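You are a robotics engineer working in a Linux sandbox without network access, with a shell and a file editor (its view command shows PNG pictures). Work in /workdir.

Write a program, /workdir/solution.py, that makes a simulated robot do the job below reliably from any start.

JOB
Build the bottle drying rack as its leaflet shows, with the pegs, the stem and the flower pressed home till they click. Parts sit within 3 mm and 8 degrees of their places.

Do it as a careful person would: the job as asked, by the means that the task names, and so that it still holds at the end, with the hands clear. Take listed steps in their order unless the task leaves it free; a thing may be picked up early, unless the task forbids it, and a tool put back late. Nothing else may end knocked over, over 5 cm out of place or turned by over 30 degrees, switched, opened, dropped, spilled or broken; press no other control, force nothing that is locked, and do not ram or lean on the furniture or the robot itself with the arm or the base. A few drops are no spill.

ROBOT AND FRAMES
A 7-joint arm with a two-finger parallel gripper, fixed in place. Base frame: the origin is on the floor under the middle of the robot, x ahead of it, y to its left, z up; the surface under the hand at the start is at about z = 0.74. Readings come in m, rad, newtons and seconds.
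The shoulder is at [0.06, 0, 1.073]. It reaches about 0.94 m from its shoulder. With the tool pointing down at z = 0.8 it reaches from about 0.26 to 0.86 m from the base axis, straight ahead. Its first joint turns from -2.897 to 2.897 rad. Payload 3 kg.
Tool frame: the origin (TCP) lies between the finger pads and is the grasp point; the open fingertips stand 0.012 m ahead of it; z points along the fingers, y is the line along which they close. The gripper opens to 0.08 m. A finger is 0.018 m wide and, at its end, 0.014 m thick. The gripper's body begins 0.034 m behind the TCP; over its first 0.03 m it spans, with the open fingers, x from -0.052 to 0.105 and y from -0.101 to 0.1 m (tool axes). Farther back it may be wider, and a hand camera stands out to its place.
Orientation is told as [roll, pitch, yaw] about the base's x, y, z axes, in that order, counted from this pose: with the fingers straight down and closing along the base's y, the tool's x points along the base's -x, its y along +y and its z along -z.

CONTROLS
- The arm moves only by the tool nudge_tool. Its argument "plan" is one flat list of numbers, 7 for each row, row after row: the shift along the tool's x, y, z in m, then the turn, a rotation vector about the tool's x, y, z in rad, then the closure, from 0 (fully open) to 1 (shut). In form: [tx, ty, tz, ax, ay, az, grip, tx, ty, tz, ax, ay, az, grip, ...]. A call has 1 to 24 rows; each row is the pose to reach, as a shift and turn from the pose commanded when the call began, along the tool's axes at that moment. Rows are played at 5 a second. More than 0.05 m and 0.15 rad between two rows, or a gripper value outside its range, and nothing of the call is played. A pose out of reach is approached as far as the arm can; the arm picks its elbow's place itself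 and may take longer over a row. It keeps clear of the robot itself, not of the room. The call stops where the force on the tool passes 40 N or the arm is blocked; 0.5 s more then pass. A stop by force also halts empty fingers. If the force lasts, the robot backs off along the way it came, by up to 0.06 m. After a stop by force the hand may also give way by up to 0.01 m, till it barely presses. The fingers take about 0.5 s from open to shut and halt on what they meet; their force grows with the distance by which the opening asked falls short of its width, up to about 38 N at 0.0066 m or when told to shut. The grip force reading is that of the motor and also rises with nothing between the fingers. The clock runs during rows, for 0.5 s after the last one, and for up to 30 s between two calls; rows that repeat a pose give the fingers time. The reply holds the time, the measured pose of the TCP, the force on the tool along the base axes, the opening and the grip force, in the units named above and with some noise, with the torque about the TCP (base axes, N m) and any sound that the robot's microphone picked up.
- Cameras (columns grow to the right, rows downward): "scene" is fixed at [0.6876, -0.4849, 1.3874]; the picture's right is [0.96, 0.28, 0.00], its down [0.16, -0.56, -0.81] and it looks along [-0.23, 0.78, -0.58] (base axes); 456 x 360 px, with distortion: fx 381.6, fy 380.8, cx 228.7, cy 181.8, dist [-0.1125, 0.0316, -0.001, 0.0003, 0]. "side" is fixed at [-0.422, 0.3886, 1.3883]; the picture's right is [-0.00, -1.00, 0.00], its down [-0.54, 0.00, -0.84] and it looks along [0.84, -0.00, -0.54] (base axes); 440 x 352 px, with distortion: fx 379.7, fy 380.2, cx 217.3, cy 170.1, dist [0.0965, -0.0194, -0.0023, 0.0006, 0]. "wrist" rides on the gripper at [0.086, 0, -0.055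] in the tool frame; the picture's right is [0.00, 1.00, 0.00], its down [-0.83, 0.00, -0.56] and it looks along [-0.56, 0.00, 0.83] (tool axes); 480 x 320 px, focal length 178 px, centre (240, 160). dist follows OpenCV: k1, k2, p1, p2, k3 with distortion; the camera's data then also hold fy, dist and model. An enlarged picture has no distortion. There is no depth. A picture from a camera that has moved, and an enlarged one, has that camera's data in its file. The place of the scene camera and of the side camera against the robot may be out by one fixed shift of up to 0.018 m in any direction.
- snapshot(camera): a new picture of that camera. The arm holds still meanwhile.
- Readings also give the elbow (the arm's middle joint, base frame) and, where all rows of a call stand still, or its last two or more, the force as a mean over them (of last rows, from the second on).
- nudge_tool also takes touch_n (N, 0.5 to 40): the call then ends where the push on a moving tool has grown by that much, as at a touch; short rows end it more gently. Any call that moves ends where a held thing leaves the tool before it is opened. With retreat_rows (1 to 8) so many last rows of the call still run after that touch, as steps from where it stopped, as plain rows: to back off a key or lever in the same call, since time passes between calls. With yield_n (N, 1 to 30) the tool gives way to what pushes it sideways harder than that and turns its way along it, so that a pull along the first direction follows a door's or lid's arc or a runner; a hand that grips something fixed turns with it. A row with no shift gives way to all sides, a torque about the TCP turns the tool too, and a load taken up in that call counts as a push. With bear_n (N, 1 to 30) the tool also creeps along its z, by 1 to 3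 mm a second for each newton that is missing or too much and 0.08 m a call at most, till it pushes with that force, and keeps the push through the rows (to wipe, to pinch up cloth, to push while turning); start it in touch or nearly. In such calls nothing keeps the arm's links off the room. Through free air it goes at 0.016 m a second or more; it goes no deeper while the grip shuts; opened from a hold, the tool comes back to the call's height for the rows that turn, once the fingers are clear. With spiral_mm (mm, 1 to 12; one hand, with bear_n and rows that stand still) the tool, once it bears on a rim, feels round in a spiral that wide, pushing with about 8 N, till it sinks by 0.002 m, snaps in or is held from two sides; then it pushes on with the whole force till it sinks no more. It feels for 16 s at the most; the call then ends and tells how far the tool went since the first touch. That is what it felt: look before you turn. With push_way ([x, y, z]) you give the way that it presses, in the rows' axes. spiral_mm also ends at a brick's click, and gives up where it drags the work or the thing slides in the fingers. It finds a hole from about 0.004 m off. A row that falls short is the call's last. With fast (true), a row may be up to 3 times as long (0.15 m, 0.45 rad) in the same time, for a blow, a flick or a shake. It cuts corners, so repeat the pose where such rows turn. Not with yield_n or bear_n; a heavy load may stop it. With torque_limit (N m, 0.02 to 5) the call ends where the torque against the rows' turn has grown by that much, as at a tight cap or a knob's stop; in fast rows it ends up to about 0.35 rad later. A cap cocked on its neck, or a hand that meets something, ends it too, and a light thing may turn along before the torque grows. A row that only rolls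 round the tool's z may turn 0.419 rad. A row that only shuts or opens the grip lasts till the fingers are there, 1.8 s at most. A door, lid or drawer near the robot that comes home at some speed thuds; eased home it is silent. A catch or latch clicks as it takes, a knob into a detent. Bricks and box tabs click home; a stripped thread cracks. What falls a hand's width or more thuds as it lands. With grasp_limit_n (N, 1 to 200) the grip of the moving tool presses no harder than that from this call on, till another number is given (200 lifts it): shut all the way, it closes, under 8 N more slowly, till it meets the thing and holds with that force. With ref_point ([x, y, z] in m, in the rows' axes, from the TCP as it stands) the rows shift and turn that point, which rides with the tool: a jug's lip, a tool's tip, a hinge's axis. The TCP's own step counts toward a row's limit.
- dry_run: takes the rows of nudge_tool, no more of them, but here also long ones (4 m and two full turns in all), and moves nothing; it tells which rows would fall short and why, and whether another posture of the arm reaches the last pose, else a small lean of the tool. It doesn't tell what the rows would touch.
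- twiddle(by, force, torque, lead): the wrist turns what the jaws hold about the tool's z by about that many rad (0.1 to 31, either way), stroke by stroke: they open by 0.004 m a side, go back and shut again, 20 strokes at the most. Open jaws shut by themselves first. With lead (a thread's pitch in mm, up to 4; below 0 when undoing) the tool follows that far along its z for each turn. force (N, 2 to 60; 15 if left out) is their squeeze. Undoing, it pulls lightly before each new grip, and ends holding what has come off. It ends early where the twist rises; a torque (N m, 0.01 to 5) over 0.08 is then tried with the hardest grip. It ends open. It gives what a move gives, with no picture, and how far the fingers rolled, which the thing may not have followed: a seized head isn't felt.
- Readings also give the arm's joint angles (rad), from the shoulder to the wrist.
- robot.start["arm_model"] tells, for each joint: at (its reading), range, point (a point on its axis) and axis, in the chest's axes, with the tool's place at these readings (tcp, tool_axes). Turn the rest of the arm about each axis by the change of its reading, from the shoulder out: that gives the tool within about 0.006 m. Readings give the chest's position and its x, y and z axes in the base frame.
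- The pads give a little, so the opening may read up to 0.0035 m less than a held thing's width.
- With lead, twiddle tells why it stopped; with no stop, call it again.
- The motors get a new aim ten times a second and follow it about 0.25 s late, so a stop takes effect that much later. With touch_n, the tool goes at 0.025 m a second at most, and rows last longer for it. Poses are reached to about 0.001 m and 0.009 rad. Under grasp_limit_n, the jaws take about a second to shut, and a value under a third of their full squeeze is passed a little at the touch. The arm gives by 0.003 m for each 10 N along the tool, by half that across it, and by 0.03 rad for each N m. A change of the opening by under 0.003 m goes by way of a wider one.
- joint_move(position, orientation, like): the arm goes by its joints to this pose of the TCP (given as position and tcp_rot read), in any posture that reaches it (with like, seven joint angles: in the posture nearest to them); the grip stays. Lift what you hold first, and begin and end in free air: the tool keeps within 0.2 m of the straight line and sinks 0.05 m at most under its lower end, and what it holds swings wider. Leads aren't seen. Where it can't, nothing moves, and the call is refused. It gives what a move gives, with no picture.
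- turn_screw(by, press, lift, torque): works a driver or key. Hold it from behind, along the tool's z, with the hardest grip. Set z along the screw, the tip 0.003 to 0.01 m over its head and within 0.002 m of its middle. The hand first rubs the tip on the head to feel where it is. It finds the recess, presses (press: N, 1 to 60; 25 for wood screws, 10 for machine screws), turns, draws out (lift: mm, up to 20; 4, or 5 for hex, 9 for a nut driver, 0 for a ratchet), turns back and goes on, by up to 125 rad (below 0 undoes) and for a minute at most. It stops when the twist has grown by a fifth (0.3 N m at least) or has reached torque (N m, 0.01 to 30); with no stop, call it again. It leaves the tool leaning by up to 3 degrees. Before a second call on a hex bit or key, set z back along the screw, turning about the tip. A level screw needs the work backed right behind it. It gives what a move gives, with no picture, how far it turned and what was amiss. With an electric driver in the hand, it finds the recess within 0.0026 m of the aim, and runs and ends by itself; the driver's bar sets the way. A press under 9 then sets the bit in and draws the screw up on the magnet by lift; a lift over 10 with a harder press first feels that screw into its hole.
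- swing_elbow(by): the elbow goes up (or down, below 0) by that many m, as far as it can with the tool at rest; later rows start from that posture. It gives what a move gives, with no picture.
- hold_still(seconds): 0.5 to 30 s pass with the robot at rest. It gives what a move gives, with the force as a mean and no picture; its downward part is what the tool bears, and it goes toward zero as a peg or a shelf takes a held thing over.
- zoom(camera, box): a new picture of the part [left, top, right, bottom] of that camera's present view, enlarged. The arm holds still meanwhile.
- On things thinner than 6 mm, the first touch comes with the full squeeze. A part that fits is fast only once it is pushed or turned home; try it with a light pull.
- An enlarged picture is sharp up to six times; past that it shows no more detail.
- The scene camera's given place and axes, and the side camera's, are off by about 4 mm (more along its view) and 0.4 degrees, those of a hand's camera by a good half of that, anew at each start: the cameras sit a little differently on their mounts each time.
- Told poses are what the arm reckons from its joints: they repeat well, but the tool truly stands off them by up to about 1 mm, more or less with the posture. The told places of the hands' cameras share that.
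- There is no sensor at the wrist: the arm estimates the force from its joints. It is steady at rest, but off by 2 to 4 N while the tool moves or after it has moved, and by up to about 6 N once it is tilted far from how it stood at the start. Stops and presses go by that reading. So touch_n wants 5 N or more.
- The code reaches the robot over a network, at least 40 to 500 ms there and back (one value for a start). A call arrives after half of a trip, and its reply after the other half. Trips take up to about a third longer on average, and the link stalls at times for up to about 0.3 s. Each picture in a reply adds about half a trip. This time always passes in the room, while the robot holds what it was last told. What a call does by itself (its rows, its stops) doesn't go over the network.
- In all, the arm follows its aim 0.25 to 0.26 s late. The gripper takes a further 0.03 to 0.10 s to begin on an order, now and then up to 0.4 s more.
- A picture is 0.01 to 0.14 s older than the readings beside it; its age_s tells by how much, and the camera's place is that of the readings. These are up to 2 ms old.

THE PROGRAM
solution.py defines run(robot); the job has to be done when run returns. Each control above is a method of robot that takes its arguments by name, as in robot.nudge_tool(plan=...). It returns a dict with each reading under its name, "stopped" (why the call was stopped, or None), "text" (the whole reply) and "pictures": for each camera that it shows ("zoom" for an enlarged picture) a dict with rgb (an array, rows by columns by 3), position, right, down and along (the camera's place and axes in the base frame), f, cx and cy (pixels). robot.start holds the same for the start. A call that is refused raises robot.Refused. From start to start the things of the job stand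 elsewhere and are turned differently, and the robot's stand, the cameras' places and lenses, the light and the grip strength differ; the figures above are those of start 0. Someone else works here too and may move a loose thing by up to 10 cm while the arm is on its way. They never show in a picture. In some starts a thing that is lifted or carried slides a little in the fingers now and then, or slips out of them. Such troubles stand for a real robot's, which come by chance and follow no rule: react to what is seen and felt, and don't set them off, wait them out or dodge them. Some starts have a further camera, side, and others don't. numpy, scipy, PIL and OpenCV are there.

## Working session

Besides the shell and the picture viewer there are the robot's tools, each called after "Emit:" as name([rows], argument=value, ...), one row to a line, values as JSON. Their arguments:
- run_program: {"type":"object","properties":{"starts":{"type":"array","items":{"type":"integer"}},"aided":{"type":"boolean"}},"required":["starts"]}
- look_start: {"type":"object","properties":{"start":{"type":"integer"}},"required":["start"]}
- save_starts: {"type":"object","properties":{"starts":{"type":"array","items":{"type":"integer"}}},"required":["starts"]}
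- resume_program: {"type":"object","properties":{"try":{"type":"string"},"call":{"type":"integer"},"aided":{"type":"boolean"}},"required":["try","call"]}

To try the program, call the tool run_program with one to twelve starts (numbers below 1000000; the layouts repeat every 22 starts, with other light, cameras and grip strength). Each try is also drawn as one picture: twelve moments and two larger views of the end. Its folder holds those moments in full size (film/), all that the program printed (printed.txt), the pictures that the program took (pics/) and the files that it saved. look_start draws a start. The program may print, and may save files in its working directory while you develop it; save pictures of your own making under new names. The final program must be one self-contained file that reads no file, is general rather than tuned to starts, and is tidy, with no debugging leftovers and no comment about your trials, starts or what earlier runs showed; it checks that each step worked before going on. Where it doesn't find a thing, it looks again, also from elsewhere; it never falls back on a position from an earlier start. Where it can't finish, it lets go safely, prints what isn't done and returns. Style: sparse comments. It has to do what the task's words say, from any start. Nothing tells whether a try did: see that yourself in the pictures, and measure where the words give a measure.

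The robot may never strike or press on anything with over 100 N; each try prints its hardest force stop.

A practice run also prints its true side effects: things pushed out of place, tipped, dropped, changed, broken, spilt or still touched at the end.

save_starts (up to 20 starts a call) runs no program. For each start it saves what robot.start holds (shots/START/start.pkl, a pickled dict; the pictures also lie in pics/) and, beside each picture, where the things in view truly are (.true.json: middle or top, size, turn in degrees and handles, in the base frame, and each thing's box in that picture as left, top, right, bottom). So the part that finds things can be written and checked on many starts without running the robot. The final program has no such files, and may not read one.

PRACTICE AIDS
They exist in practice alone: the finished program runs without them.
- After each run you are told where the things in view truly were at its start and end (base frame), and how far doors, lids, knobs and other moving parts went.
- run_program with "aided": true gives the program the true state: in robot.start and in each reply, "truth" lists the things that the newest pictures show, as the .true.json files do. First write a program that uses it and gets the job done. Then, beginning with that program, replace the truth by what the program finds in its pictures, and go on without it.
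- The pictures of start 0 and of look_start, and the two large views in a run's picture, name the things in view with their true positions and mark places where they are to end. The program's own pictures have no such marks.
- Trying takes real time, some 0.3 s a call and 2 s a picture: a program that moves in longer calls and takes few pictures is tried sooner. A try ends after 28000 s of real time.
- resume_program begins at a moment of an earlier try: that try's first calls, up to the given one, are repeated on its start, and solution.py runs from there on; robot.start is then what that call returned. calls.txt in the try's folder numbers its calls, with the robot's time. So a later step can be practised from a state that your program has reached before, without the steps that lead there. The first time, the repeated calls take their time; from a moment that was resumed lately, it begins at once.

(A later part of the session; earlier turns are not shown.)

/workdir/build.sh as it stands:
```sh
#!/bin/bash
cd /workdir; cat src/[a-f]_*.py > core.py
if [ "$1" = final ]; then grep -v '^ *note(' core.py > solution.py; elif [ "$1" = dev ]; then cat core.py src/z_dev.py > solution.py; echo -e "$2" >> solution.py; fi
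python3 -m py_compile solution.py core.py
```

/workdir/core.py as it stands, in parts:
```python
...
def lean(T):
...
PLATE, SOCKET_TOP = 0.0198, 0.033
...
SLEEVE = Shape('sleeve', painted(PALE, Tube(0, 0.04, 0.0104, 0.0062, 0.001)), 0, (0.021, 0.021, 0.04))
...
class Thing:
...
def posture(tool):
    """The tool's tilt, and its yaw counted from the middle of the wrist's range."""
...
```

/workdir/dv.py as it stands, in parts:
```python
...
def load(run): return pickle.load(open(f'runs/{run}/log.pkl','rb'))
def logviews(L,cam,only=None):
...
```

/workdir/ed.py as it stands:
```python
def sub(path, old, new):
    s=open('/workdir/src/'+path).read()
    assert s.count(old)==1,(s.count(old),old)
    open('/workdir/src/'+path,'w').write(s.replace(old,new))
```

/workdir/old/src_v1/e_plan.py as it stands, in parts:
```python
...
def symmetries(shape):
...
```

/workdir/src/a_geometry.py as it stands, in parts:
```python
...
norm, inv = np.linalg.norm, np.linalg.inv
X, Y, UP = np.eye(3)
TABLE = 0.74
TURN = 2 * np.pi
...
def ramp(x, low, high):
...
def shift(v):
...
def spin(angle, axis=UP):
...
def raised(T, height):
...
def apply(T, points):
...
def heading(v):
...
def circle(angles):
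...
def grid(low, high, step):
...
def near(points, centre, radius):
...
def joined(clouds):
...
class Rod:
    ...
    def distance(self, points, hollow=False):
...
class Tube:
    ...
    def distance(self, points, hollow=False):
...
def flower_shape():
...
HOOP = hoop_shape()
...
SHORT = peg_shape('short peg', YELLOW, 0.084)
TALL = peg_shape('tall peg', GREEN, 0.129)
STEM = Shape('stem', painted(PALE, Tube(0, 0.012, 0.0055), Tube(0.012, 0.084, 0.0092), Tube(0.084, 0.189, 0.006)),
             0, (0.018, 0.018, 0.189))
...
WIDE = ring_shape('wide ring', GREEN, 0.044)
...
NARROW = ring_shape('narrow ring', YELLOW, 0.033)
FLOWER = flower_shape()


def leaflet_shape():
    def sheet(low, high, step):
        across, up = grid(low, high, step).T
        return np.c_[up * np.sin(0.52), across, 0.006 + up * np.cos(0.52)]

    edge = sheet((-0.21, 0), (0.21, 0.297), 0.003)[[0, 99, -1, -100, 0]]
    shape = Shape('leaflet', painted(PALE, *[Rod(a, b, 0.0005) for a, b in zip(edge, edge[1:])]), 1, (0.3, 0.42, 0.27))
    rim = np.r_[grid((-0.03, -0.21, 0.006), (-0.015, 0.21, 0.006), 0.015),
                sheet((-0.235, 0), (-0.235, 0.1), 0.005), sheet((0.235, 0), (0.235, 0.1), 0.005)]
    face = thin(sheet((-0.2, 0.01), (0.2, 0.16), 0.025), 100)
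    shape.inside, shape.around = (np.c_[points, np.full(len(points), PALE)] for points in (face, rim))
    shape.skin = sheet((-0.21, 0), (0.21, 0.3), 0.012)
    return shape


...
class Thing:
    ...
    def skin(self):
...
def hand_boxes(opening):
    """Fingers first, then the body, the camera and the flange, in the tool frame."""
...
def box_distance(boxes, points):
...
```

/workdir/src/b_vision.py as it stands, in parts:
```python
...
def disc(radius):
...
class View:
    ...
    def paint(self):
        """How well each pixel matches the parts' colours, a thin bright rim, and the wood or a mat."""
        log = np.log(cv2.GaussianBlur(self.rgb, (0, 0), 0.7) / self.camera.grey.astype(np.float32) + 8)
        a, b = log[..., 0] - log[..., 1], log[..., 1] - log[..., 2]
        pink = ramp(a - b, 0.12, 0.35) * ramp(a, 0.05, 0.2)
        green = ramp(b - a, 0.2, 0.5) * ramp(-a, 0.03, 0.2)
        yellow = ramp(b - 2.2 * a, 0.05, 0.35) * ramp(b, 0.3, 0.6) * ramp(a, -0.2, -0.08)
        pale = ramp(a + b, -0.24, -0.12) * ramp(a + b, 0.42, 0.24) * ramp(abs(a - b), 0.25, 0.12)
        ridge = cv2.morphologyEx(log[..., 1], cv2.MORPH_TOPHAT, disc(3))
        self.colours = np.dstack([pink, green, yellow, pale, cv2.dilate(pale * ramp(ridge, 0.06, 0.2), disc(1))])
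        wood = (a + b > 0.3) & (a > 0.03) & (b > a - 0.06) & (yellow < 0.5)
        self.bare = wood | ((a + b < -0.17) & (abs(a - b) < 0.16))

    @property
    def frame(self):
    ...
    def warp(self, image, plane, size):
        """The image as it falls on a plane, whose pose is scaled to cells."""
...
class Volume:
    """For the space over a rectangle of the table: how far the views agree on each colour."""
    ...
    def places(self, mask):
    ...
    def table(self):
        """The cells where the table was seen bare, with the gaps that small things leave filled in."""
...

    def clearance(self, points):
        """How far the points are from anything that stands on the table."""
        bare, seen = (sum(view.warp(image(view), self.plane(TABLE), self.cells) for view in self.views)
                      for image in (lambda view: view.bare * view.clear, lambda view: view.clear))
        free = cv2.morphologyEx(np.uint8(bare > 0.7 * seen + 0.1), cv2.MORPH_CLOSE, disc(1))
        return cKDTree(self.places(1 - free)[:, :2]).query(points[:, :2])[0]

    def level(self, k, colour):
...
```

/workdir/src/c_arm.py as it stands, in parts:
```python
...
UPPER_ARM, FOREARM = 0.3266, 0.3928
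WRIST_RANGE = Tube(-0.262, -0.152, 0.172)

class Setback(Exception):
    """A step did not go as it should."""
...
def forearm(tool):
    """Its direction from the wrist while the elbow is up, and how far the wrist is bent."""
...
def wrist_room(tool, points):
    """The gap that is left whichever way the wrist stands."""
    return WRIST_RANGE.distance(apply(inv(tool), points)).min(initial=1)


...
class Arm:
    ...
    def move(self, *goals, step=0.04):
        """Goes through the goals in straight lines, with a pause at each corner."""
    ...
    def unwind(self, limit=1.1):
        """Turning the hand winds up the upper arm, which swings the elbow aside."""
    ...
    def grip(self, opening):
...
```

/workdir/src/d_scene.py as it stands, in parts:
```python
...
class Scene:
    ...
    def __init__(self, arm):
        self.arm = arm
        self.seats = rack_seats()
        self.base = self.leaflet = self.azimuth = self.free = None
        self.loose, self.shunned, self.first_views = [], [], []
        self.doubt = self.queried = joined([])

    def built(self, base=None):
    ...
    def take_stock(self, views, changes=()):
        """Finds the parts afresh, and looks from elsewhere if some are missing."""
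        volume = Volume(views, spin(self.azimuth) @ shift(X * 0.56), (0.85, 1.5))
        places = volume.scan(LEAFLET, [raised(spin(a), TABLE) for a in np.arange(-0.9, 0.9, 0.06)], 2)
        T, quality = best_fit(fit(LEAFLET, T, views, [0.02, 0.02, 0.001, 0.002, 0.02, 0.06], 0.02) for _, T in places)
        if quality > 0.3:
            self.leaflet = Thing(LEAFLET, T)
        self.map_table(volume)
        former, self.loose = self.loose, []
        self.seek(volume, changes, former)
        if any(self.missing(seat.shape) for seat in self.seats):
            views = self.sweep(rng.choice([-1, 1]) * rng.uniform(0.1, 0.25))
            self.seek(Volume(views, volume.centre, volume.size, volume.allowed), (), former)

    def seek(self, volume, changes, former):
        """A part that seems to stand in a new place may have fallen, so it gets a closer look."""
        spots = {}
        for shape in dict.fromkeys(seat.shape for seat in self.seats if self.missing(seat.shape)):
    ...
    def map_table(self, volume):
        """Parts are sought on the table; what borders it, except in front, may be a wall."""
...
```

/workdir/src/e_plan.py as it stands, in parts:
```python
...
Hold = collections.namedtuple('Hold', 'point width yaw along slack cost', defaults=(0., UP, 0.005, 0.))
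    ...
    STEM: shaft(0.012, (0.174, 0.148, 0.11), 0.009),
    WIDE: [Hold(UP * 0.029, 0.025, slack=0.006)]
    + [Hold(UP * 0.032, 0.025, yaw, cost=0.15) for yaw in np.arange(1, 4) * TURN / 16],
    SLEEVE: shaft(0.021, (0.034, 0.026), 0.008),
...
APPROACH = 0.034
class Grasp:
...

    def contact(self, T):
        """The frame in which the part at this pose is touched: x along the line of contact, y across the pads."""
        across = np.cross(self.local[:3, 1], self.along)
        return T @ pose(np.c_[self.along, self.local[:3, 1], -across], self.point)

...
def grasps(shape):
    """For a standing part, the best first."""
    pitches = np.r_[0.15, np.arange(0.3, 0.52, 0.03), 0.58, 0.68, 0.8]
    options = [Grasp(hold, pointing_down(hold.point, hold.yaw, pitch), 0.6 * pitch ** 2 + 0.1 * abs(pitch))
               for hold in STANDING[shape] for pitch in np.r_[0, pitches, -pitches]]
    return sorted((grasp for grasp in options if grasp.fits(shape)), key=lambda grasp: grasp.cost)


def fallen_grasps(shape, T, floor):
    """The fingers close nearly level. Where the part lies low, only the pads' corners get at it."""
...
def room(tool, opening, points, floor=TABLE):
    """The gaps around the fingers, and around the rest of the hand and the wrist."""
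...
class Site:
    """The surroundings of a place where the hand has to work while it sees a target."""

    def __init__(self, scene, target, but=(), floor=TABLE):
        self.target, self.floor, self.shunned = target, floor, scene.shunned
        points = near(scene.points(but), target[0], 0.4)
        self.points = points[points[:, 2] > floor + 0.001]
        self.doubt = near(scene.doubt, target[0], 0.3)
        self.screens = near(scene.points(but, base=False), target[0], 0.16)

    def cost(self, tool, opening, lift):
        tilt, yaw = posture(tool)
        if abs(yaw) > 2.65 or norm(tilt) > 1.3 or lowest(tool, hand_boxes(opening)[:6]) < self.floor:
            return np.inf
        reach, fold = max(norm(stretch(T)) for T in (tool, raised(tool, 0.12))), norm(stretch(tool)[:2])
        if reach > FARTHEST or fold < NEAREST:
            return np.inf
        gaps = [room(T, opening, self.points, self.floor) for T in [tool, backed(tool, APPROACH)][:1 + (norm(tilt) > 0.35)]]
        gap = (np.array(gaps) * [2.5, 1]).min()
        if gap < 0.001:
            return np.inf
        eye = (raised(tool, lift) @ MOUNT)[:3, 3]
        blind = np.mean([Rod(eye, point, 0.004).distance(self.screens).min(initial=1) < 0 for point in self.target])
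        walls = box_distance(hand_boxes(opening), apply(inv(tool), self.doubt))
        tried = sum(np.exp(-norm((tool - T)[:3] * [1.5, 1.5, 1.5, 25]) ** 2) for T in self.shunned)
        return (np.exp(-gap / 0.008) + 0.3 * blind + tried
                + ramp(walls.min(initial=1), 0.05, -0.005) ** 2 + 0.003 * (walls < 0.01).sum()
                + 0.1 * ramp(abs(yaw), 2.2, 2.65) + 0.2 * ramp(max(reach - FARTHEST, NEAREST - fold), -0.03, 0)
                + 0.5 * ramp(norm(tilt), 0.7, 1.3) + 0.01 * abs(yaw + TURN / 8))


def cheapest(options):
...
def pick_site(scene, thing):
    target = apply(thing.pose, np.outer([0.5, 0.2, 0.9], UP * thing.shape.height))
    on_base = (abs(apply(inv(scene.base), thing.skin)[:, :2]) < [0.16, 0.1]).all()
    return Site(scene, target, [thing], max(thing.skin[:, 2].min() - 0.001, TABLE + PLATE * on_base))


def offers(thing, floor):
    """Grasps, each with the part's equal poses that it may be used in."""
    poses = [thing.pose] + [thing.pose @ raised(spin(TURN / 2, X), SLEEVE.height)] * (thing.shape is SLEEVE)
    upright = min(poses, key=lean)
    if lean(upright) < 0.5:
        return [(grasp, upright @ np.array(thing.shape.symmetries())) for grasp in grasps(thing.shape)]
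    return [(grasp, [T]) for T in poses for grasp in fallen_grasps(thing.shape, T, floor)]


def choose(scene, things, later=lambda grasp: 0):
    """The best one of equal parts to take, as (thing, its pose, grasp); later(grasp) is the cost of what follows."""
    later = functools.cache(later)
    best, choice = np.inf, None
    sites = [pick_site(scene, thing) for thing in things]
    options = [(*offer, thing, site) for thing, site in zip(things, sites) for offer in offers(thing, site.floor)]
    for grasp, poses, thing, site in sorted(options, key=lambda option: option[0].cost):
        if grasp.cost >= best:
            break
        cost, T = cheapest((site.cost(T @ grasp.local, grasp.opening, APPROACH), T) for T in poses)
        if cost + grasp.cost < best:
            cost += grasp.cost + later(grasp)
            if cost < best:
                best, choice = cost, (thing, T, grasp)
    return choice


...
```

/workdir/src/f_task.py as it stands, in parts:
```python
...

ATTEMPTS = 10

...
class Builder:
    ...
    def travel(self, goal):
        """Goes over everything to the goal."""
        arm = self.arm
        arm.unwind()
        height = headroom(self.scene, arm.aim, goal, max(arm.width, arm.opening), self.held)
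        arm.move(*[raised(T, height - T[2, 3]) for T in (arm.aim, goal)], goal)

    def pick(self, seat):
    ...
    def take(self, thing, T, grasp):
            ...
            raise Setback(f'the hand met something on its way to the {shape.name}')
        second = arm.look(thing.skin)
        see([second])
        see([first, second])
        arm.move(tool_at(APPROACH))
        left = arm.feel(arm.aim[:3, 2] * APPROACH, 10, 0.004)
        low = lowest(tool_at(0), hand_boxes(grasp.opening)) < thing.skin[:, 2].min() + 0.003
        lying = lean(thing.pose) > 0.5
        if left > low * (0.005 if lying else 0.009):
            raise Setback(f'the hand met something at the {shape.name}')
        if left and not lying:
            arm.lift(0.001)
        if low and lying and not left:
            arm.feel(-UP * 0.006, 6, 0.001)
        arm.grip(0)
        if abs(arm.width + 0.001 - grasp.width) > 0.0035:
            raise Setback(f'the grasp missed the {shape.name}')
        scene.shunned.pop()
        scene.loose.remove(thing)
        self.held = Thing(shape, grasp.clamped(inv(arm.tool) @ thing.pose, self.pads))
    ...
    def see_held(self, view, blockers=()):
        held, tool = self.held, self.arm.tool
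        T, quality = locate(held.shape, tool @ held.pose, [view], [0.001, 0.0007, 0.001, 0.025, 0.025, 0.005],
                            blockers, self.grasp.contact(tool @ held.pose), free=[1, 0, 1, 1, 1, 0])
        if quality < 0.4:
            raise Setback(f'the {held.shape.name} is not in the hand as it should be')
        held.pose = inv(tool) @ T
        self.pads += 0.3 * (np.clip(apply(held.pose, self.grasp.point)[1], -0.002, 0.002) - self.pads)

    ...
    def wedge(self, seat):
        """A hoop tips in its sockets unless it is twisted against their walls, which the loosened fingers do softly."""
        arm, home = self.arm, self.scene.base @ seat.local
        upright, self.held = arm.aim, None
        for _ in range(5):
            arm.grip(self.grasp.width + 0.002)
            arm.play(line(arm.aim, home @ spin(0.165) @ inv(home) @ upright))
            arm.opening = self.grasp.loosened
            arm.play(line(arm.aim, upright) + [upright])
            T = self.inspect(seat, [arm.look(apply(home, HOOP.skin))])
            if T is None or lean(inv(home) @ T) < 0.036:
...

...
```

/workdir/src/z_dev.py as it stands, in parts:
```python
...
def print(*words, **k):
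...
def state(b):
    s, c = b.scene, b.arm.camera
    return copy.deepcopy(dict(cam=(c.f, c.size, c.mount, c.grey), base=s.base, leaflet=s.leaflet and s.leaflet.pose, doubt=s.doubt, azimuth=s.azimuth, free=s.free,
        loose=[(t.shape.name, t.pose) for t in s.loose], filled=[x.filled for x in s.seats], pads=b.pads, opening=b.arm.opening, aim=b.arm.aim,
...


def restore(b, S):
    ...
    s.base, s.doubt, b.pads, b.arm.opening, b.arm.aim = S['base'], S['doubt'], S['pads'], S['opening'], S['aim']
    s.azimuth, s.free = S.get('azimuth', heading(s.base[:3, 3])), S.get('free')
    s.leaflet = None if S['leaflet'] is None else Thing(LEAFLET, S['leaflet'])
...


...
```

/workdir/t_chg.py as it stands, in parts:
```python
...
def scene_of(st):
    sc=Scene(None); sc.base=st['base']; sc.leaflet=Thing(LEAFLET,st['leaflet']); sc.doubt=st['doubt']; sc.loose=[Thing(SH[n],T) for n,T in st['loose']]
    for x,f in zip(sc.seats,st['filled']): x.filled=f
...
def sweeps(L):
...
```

View /workdir/v/a.png

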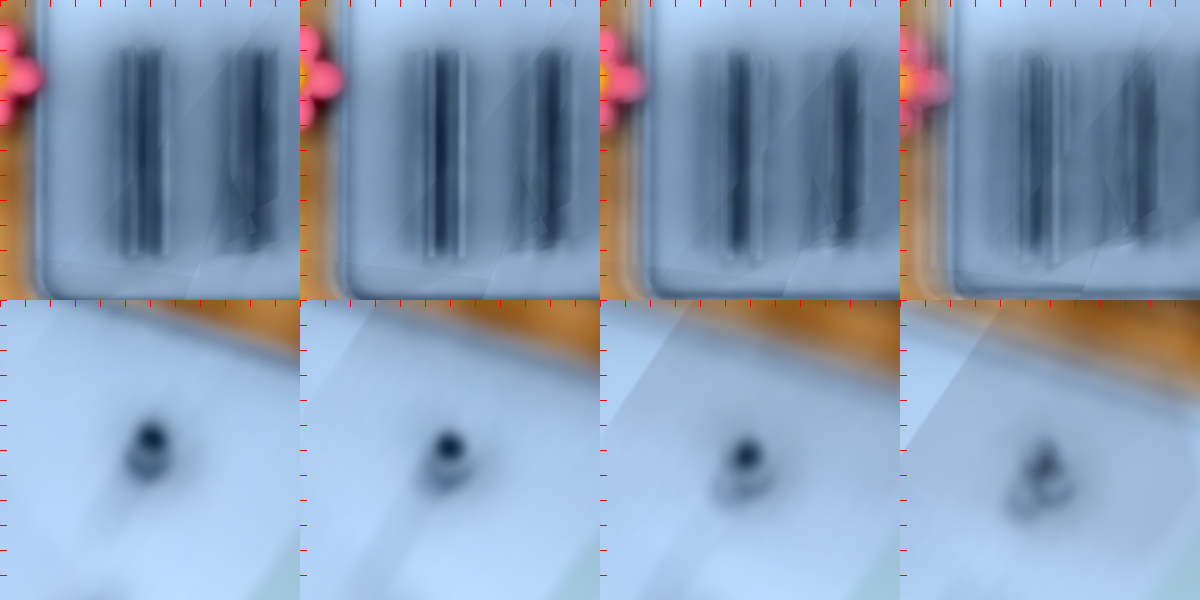

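```bash
cd /workdir && python3 - <<'EOF'
from ed import sub
sub('b_vision.py','''        self.bare = wood | ((a + b < -0.17) & (abs(a - b) < 0.16))
''','''        self.tray = (a + b < -0.17) & (abs(a - b) < 0.16)
        self.bare = wood | self.tray
''')
sub('b_vision.py','a thin bright rim, and the wood or a mat.','a thin bright rim, and the wood or a tray.')
sub('b_vision.py','''    def clearance(self, points):
        """How far the points are from anything that stands on the table."""
        bare, seen = (sum(view.warp(image(view), self.plane(TABLE), self.cells) for view in self.views)
                      for image in (lambda view: view.bare * view.clear, lambda view: view.clear))
        free = cv2.morphologyEx(np.uint8(bare > 0.7 * seen + 0.1), cv2.MORPH_CLOSE, disc(1))
        return cKDTree(self.places(1 - free)[:, :2]).query(points[:, :2])[0]
''','''    def agreed(self, masks, height, share):
        """The cells at this height that lie within the masks in that share of the views."""
        plane = self.plane(height)
        votes = sum(view.warp((mask - np.float32(share)) * view.clear, plane, self.cells)
                    for view, mask in zip(self.views, masks))
        return np.uint8(votes > 0.1)

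    def clearance(self, points):
        """How far the points are from anything that stands on the table."""
        free = cv2.morphologyEx(self.agreed([view.bare for view in self.views], TABLE, 0.7), cv2.MORPH_CLOSE, disc(1))
        return cKDTree(self.places(1 - free)[:, :2]).query(points[:, :2])[0]

    def rims(self):
        """Points on the raised edges of the trays."""
        trays = self.agreed([view.tray for view in self.views], TABLE + 0.008, 0.4) * self.allowed
        trays, edges = cv2.morphologyEx(trays, cv2.MORPH_OPEN, disc(2)), np.zeros_like(trays)
        for outline in cv2.findContours(trays, cv2.RETR_EXTERNAL, cv2.CHAIN_APPROX_SIMPLE)[0]:
            if cv2.contourArea(outline) * self.STEP ** 2 > 0.02:
                cv2.polylines(edges, [cv2.convexHull(outline)], True, 1)
        return self.places(edges) + UP * (TABLE + 0.011)
''')
sub('a_geometry.py','''def leaflet_shape():''','''RAILS = grid((-0.006, -0.042, 0.014), (0.006, 0.042, 0.014), 0.012)
CUP = circle(np.arange(8) * TURN / 8) * 0.008 + UP * 0.012
HOLDERS = {HOOP: RAILS, SHORT: CUP, TALL: CUP, STEM: CUP}


def leaflet_shape():''')
sub('a_geometry.py','''FLOWER = flower_shape()


RAILS''','''FLOWER = flower_shape()

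RAILS''')
sub('d_scene.py','self.doubt = self.queried = joined([])','self.doubt = self.ridges = self.queried = joined([])')
sub('d_scene.py','''            self.seek(Volume(views, volume.centre, volume.size, volume.allowed), (), former)
''','''            self.seek(Volume(views, volume.centre, volume.size, volume.allowed), (), former)
        if not changes:
            holders = [apply(thing.pose, HOLDERS[thing.shape]) for thing in self.loose if thing.shape in HOLDERS]
            self.ridges = joined([volume.rims(), *holders])
''')
sub('e_plan.py','''    """The surroundings of a place where the hand has to work while it sees a target."""

    def __init__(self, scene, target, but=(), floor=TABLE):
        self.target, self.floor, self.shunned = target, floor, scene.shunned
        points = near(scene.points(but), target[0], 0.4)
        self.points = points[points[:, 2] > floor + 0.001]
        self.doubt = near(scene.doubt, target[0], 0.3)
''','''    """The surroundings of a place where the hand has to work while it sees a target.

    It comes and goes from above, so the space under the rings counts as taken.
    """

    def __init__(self, scene, target, but=(), floor=TABLE):
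        self.target, self.floor, self.shunned = target, floor, scene.shunned
        shadows = [thing.skin[::2] - UP * depth for thing in scene.built() if thing.shape in (WIDE, NARROW)
                   for depth in (0.025, 0.05, 0.075)]
        points = near(joined([scene.points(but), *shadows]), target[0], 0.4)
        self.points = points[points[:, 2] > floor + 0.001]
        self.doubt, self.ridges = near(scene.doubt, target[0], 0.3), near(scene.ridges, target[0], 0.1)
''')
sub('e_plan.py','''        walls = box_distance(hand_boxes(opening), apply(inv(tool), self.doubt))
        tried = sum(np.exp(-norm((tool - T)[:3] * [1.5, 1.5, 1.5, 25]) ** 2) for T in self.shunned)
        return (np.exp(-gap / 0.008) + 0.3 * blind + tried
                + ramp(walls.min(initial=1), 0.05, -0.005) ** 2 + 0.003 * (walls < 0.01).sum()
''','''        walls, ridges = (box_distance(hand_boxes(opening), apply(inv(tool), points))
                         for points in (self.doubt, self.ridges))
        wrist = ramp(wrist_room(tool, self.points), 0, -0.05) * (0.2 + ramp(forearm(tool)[1], 0.35, 0.15))
        tried = sum(np.exp(-norm((tool - T)[:3] * [1.5, 1.5, 1.5, 25]) ** 2) for T in self.shunned)
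        return (np.exp(-gap / 0.008) + 0.3 * blind + wrist + tried + 0.7 * ramp(ridges.min(initial=1), 0.004, -0.002)
                + ramp(walls.min(initial=1), 0.05, -0.005) ** 2 + 0.003 * (walls < 0.01).sum()
''')
sub('c_arm.py','WRIST_RANGE = Tube(-0.262, -0.152, 0.172)','WRIST_RANGE = Tube(-0.262, -0.152, 0.172, 0.075)')
sub('c_arm.py','WRIST_RANGE.distance(apply(inv(tool), points))','WRIST_RANGE.distance(apply(inv(tool), points), hollow=True)')
sub('e_plan.py','''    def contact(self, T):''','''    def catches(self, shape, T):
        """Whether the pads would close on the part, with this pose in the tool frame."""
        pad = grid((-0.008, self.width / 2 - 0.002, -0.011), (0.008, self.width / 2 - 0.002, 0.009), 0.002)
        return shape.distance(apply(inv(T), np.r_[pad, pad * [1, -1, 1]])).min() < 0

    def contact(self, T):''')
sub('f_task.py','''        arm.move(*[raised(T, height - T[2, 3]) for T in (arm.aim, goal)], goal)
''','''        way = [raised(T, height - T[2, 3]) for T in (arm.aim, goal)]
        if wrist_room(raised(goal, -0.09), self.scene.points()) < 0.015:
            arm.move(*way)
            arm.unwind(0.15)
            way = []
        arm.move(*way, goal)
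''')
sub('f_task.py','''        if left > low * (0.005 if lying else 0.009):
            raise Setback(f'the hand met something at the {shape.name}')
        if left and not lying:
''','''        caught = grasp.catches(shape, inv(arm.tool) @ thing.pose)
        if left > max(0.01 * caught, 0.005 * low):
            raise Setback(f'the hand met something at the {shape.name}')
        if left and caught and not lying:
''')
sub('f_task.py','free=[1, 0, 1, 1, 1, 0])','free=[1, 0, 1, 1, 1, 4])')
sub('f_task.py','''            arm.grip(self.grasp.width + 0.002)
''','''            arm.grip(self.grasp.width + 0.002)
            arm.opening = max(arm.opening, arm.width)
''')
sub('f_task.py','ATTEMPTS = 10','ATTEMPTS = 15')
sub('z_dev.py','doubt=s.doubt, azimuth','doubt=s.doubt, ridges=s.ridges, azimuth')
sub('z_dev.py',"    s.azimuth, s.free = S.get","    s.ridges = S.get('ridges', joined([]))\n    s.azimuth, s.free = S.get")
EOF
./build.sh && sed -i "s/sc.doubt=st\['doubt'\];/sc.doubt=st['doubt']; sc.ridges=st.get('ridges',joined([]));/" t_chg.py && cat t_fall.py && cat > t_rim.py <<'EOF'
from t_chg import *
ims=[]
for run in sys.argv[1:]:
    L=load(run); S=pickle.load(open(f'runs/{run}/states.pkl','rb')); sc,cam=scene_of(S[min(S)][1]); sc.azimuth=heading(sc.base[:3,3])
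    V=list(logviews(L,cam,sweeps(L)[0]).values()); vol=Volume(V,spin(sc.azimuth)@shift(X*.56),(.85,1.5)); sc.map_table(vol)
    R=joined([vol.rims()]+[apply(t.pose,HOLDERS[t.shape]) for t in sc.loose if t.shape in HOLDERS])
    P=vol.plane(.749); im=sum(v.warp(v.rgb*v.clear[...,None],P,vol.cells) for v in V)/np.maximum(sum(v.warp(v.clear,P,vol.cells) for v in V),.1)[...,None]
    im=np.uint8(im[...,::-1]).copy()
    for u in apply(inv(P),R): im[int(round(u[1])),int(round(u[0]))]=(0,0,255)
    ims.append(im[40:-40,:230])
cv2.imwrite('v/a.png',cv2.resize(np.hstack(ims),None,fx=1.2,fy=1.2))
EOF
python3 t_rim.py 029_start92 029_start90 029_start88 029_start113 028_start79 028_start84
```

```text
from t_chg import *
def case(run,n):
    S=pickle.load(open(f'runs/{run}/states.pkl','rb')); st=S[n][1]; sc,cam=scene_of(st); sc.free=st['free']; return sc
def pitch(g): return np.arccos(-g.local[2,2])*np.sign(g.local[2,0])
def plan(sc,th,seat):
    t0=time.time(); later=lambda g: placing(sc,seat,inv(g.local),g.loosened)[0]
    c=choose(sc,[th],later); kind='direct'
    if not c:
        c=removal(sc,[th]); kind='lay'; later=lambda g: laying(sc,Thing(th.shape,inv(g.local)),g.opening)[0]
    if not c: return 'NONE %.0fs'%(time.time()-t0),None
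    _,T,g=c; tool=T@g.local; site=pick_site(sc,th)
    return '%s pt %s w%.3f rel %.2f tilt %.2f g %.2f pick %.2f later %.2f room %s %.0fs'%(kind,g.point.round(3),g.width,pitch(g),norm(posture(tool)[0]),g.cost,site.cost(tool,g.opening,APPROACH),later(g),np.round(room(tool,g.opening,site.points,site.floor),3),time.time()-t0),c
if __name__=='__main__':
 for a in sys.argv[1:]:
  run,n=a.split(':'); sc=case(run,int(n))
  for th in [t for t in sc.loose if lean(t.pose)>.5]:
    seat=next(s for s in sc.seats if s.shape is th.shape and not s.filled)
    print('==',a,th.shape.name,th.middle.round(3),th.pose[:3,2].round(2),'low %.3f'%th.skin[:,2].min(),plan(sc,th,seat)[0],flush=True)
```

View /workdir/v/a.png

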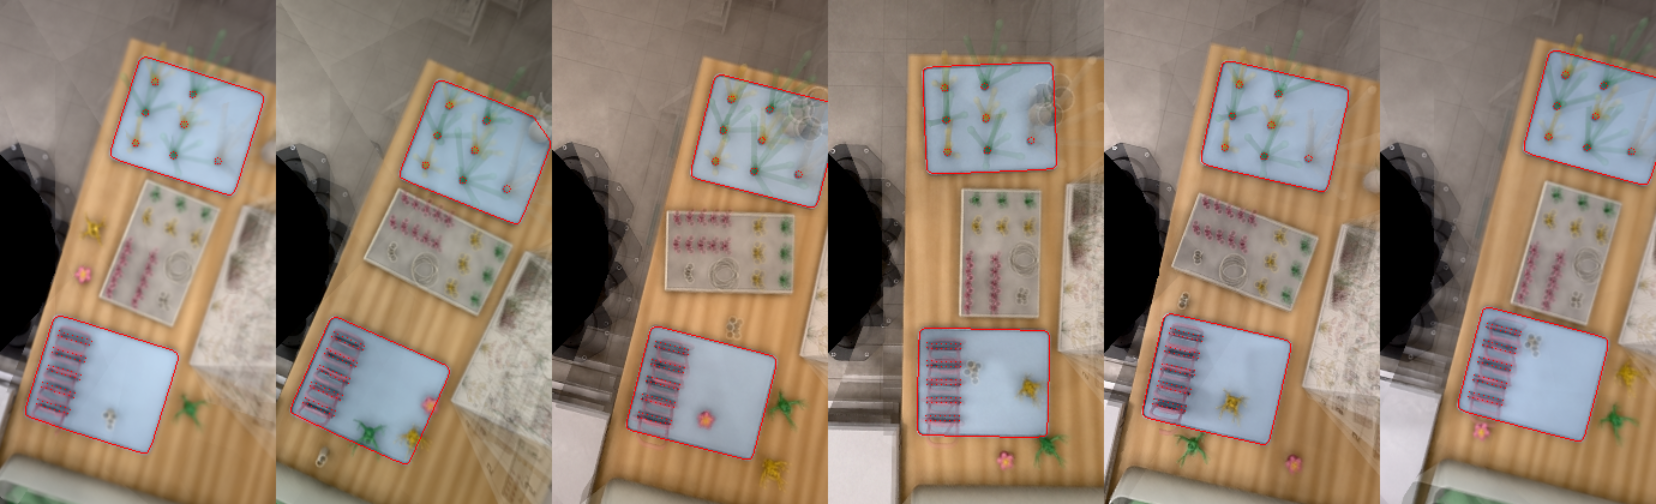

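```bash
cd /workdir && python3 - <<'EOF'
from ed import sub
sub('e_plan.py','''    WIDE: [Hold(UP * 0.029, 0.025, slack=0.006)]
''','''    WIDE: [Hold(UP * 0.029, 0.025, slack=0.006), Hold(UP * 0.033 + X * 0.031, 0.069, TURN / 2, Y, cost=0.9)]
''')
sub('e_plan.py','0.58, 0.68, 0.8]','0.58, 0.68, 0.8, 0.95]')
sub('e_plan.py','''    return Site(scene, target, [thing], max(thing.skin[:, 2].min() - 0.001, TABLE + PLATE * on_base))
''','''    floor = np.clip(thing.skin[:, 2].min() - 0.001, TABLE + PLATE * on_base, TABLE + PLATE)
    return Site(scene, target, [thing], floor)
''')
sub('e_plan.py','''def offers(thing, floor):
    """Grasps, each with the part's equal poses that it may be used in."""
    poses = [thing.pose] + [thing.pose @ raised(spin(TURN / 2, X), SLEEVE.height)] * (thing.shape is SLEEVE)
    upright = min(poses, key=lean)
    if lean(upright) < 0.5:
        return [(grasp, upright @ np.array(thing.shape.symmetries())) for grasp in grasps(thing.shape)]
    return [(grasp, [T]) for T in poses for grasp in fallen_grasps(thing.shape, T, floor)]
''','''def offers(thing, floor, usual):
    """Grasps, each with the part's equal poses that it may be used in."""
    poses = [thing.pose] + [thing.pose @ raised(spin(TURN / 2, X), SLEEVE.height)] * (thing.shape is SLEEVE)
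    upright = min(poses, key=lean)
    if not usual:
        return [(grasp, [T]) for T in poses for grasp in fallen_grasps(thing.shape, T, floor)]
    return [(grasp, upright @ np.array(thing.shape.symmetries())) for grasp in grasps(thing.shape) if lean(upright) < 0.5]
''')
sub('e_plan.py','''    options = [(*offer, thing, site) for thing, site in zip(things, sites) for offer in offers(thing, site.floor)]
    for grasp, poses, thing, site in sorted(options, key=lambda option: option[0].cost):
        if grasp.cost >= best:
            break
        cost, T = cheapest((site.cost(T @ grasp.local, grasp.opening, APPROACH), T) for T in poses)
        if cost + grasp.cost < best:
            cost += grasp.cost + later(grasp)
            if cost < best:
                best, choice = cost, (thing, T, grasp)
    return choice
''','''    for usual in (True, False):
        options = [(*offer, thing, site) for thing, site in zip(things, sites) for offer in offers(thing, site.floor, usual)]
        for grasp, poses, thing, site in sorted(options, key=lambda option: option[0].cost):
            if grasp.cost >= best:
                break
            cost, T = cheapest((site.cost(T @ grasp.local, grasp.opening, APPROACH), T) for T in poses)
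            if cost + grasp.cost < best:
                cost += grasp.cost + later(grasp)
                if cost < best:
                    best, choice = cost, (thing, T, grasp)
        if choice:
            return choice
''')
EOF
./build.sh && cat > t_ring.py <<'EOF'
from t_chg import *
for run in sys.argv[1:]:
  S=pickle.load(open(f'runs/{run}/states.pkl','rb')); sc,cam=scene_of(S[max(S)][1]); sc.loose=[]
  for s in sc.seats: s.filled=True
  for i in (13,15):
    for a in (-.45,.3):
        seat=sc.seats[i]; seat.filled=False; th=Thing(seat.shape,sc.base@seat.local@spin(a)); sc.loose=[th]; t0=time.time()
        c=choose(sc,[th])
        if c:
            _,T,g=c; tool=T@g.local; site=pick_site(sc,th); home=T@spin(-a)@g.local
            print(run,seat.shape.name,a,g.point.round(3),g.width,'tilt %.2f cost %.2f end %.2f'%(norm(posture(tool)[0]),site.cost(tool,g.opening,APPROACH),site.cost(home,g.opening,APPROACH)),np.round(room(tool,g.opening,site.points,site.floor),3),'%.0fs'%(time.time()-t0))
        else: print(run,seat.shape.name,a,'NONE')
        seat.filled=True
EOF
python3 t_ring.py 029_start92 029_start90 029_start88 029_start113 029_start98
```

```text
029_start92 wide ring -0.45 [0.031 0.    0.033] 0.069 tilt 0.95 cost 1.37 end inf [0.011 0.001] 2s
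029_start92 wide ring 0.3 [0.031 0.    0.033] 0.069 tilt 0.95 cost 1.04 end 0.77 [0.01  0.005] 2s
029_start92 narrow ring -0.45 [0.    0.    0.035] 0.073 tilt 0.00 cost 0.43 end 0.44 [0.019 0.016] 1s
029_start92 narrow ring 0.3 [0.    0.    0.035] 0.073 tilt 0.00 cost 0.43 end 0.43 [0.018 0.016] 1s
029_start90 wide ring -0.45 [0.031 0.    0.033] 0.069 tilt 0.95 cost 1.16 end 0.76 [0.011 0.004] 2s
029_start90 wide ring 0.3 [0.031 0.    0.033] 0.069 tilt 0.95 cost 1.06 end inf [0.009 0.005] 2s
029_start90 narrow ring -0.45 [0.    0.    0.035] 0.073 tilt 0.00 cost 0.43 end 0.43 [0.019 0.016] 1s
029_start90 narrow ring 0.3 [0.    0.    0.035] 0.073 tilt 0.00 cost 0.43 end 0.43 [0.019 0.016] 1s
029_start88 wide ring -0.45 [0.031 0.    0.033] 0.069 tilt 0.95 cost 1.31 end inf [0.01  0.004] 2s
029_start88 wide ring 0.3 [0.031 0.    0.033] 0.069 tilt 0.95 cost 1.01 end 0.85 [0.01  0.006] 2s
029_start88 narrow ring -0.45 [0.    0.    0.035] 0.073 tilt 0.00 cost 0.43 end 0.43 [0.018 0.016] 1s
029_start88 narrow ring 0.3 [0.    0.    0.035] 0.073 tilt 0.00 cost 0.43 end 0.44 [0.019 0.016] 1s
029_start113 wide ring -0.45 [0.031 0.    0.033] 0.069 tilt 0.95 cost 1.37 end inf [0.011 0.001] 2s
029_start113 wide ring 0.3 [0.031 0.    0.033] 0.069 tilt 0.95 cost 1.07 end 0.86 [0.009 0.005] 2s
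029_start113 narrow ring -0.45 [0.    0.    0.035] 0.073 tilt 0.00 cost 0.43 end 0.43 [0.019 0.016] 1s
029_start113 narrow ring 0.3 [0.    0.    0.035] 0.073 tilt 0.00 cost 0.44 end 0.44 [0.018 0.016] 1s
029_start98 wide ring -0.45 [0.031 0.    0.033] 0.069 tilt 0.95 cost 1.41 end inf [0.011 0.001] 2s
029_start98 wide ring 0.3 [0.031 0.    0.033] 0.069 tilt 0.95 cost 0.98 end 0.83 [0.01  0.006] 2s
029_start98 narrow ring -0.45 [0.    0.    0.035] 0.073 tilt 0.00 cost 0.43 end 0.44 [0.018 0.016] 0s
029_start98 narrow ring 0.3 [0.    0.    0.035] 0.073 tilt 0.00 cost 0.43 end 0.44 [0.019 0.016] 0s
```

```bash
cd /workdir && ls && cat build.sh && wc -l src/*.py
```

```text
__pycache__
build.sh
calib.pkl
core.py
dv.py
ed.py
exp
explib.py
geo.py
keys.pkl
l7.pkl
mont.py
old
pics
replay.py
runs
sh2.sh
shots
show.sh
solution.py
src
start0
t_ax.py
t_base.py
t_base2.py
t_cache.py
t_cal.py
t_carve.py
t_chg.py
t_col.py
t_end.py
t_ex.py
t_ex2.py
t_ex3.py
t_fall.py
t_far.py
t_fore.py
t_fore2.py
t_hoop.py
t_keep.py
t_l7.py
t_l7b.py
t_leaf.py
t_lie.py
t_map.py
t_mem.py
t_o.py
t_plan.py
t_plan2.py
t_plan3.py
t_q.py
t_rand.py
t_rim.py
t_ring.py
t_scan.py
t_slide.py
t_stem.py
t_stem2.py
t_top.py
t_trace.py
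t_tray.py
t_tw.py
t_when.py
t_why.py
tr.py
truth_all.py
v
x_base.npy
x_hoop.py
x_plans.py
#!/bin/bash
cd /workdir; cat src/[a-f]_*.py > core.py
if [ "$1" = final ]; then grep -v '^ *note(' core.py > solution.py; elif [ "$1" = dev ]; then cat core.py src/z_dev.py > solution.py; echo -e "$2" >> solution.py; fi
python3 -m py_compile solution.py core.py
  369 src/a_geometry.py
  340 src/b_vision.py
  185 src/c_arm.py
  261 src/d_scene.py
  281 src/e_plan.py
  386 src/f_task.py
  230 src/z_dev.py
 2052 total
```

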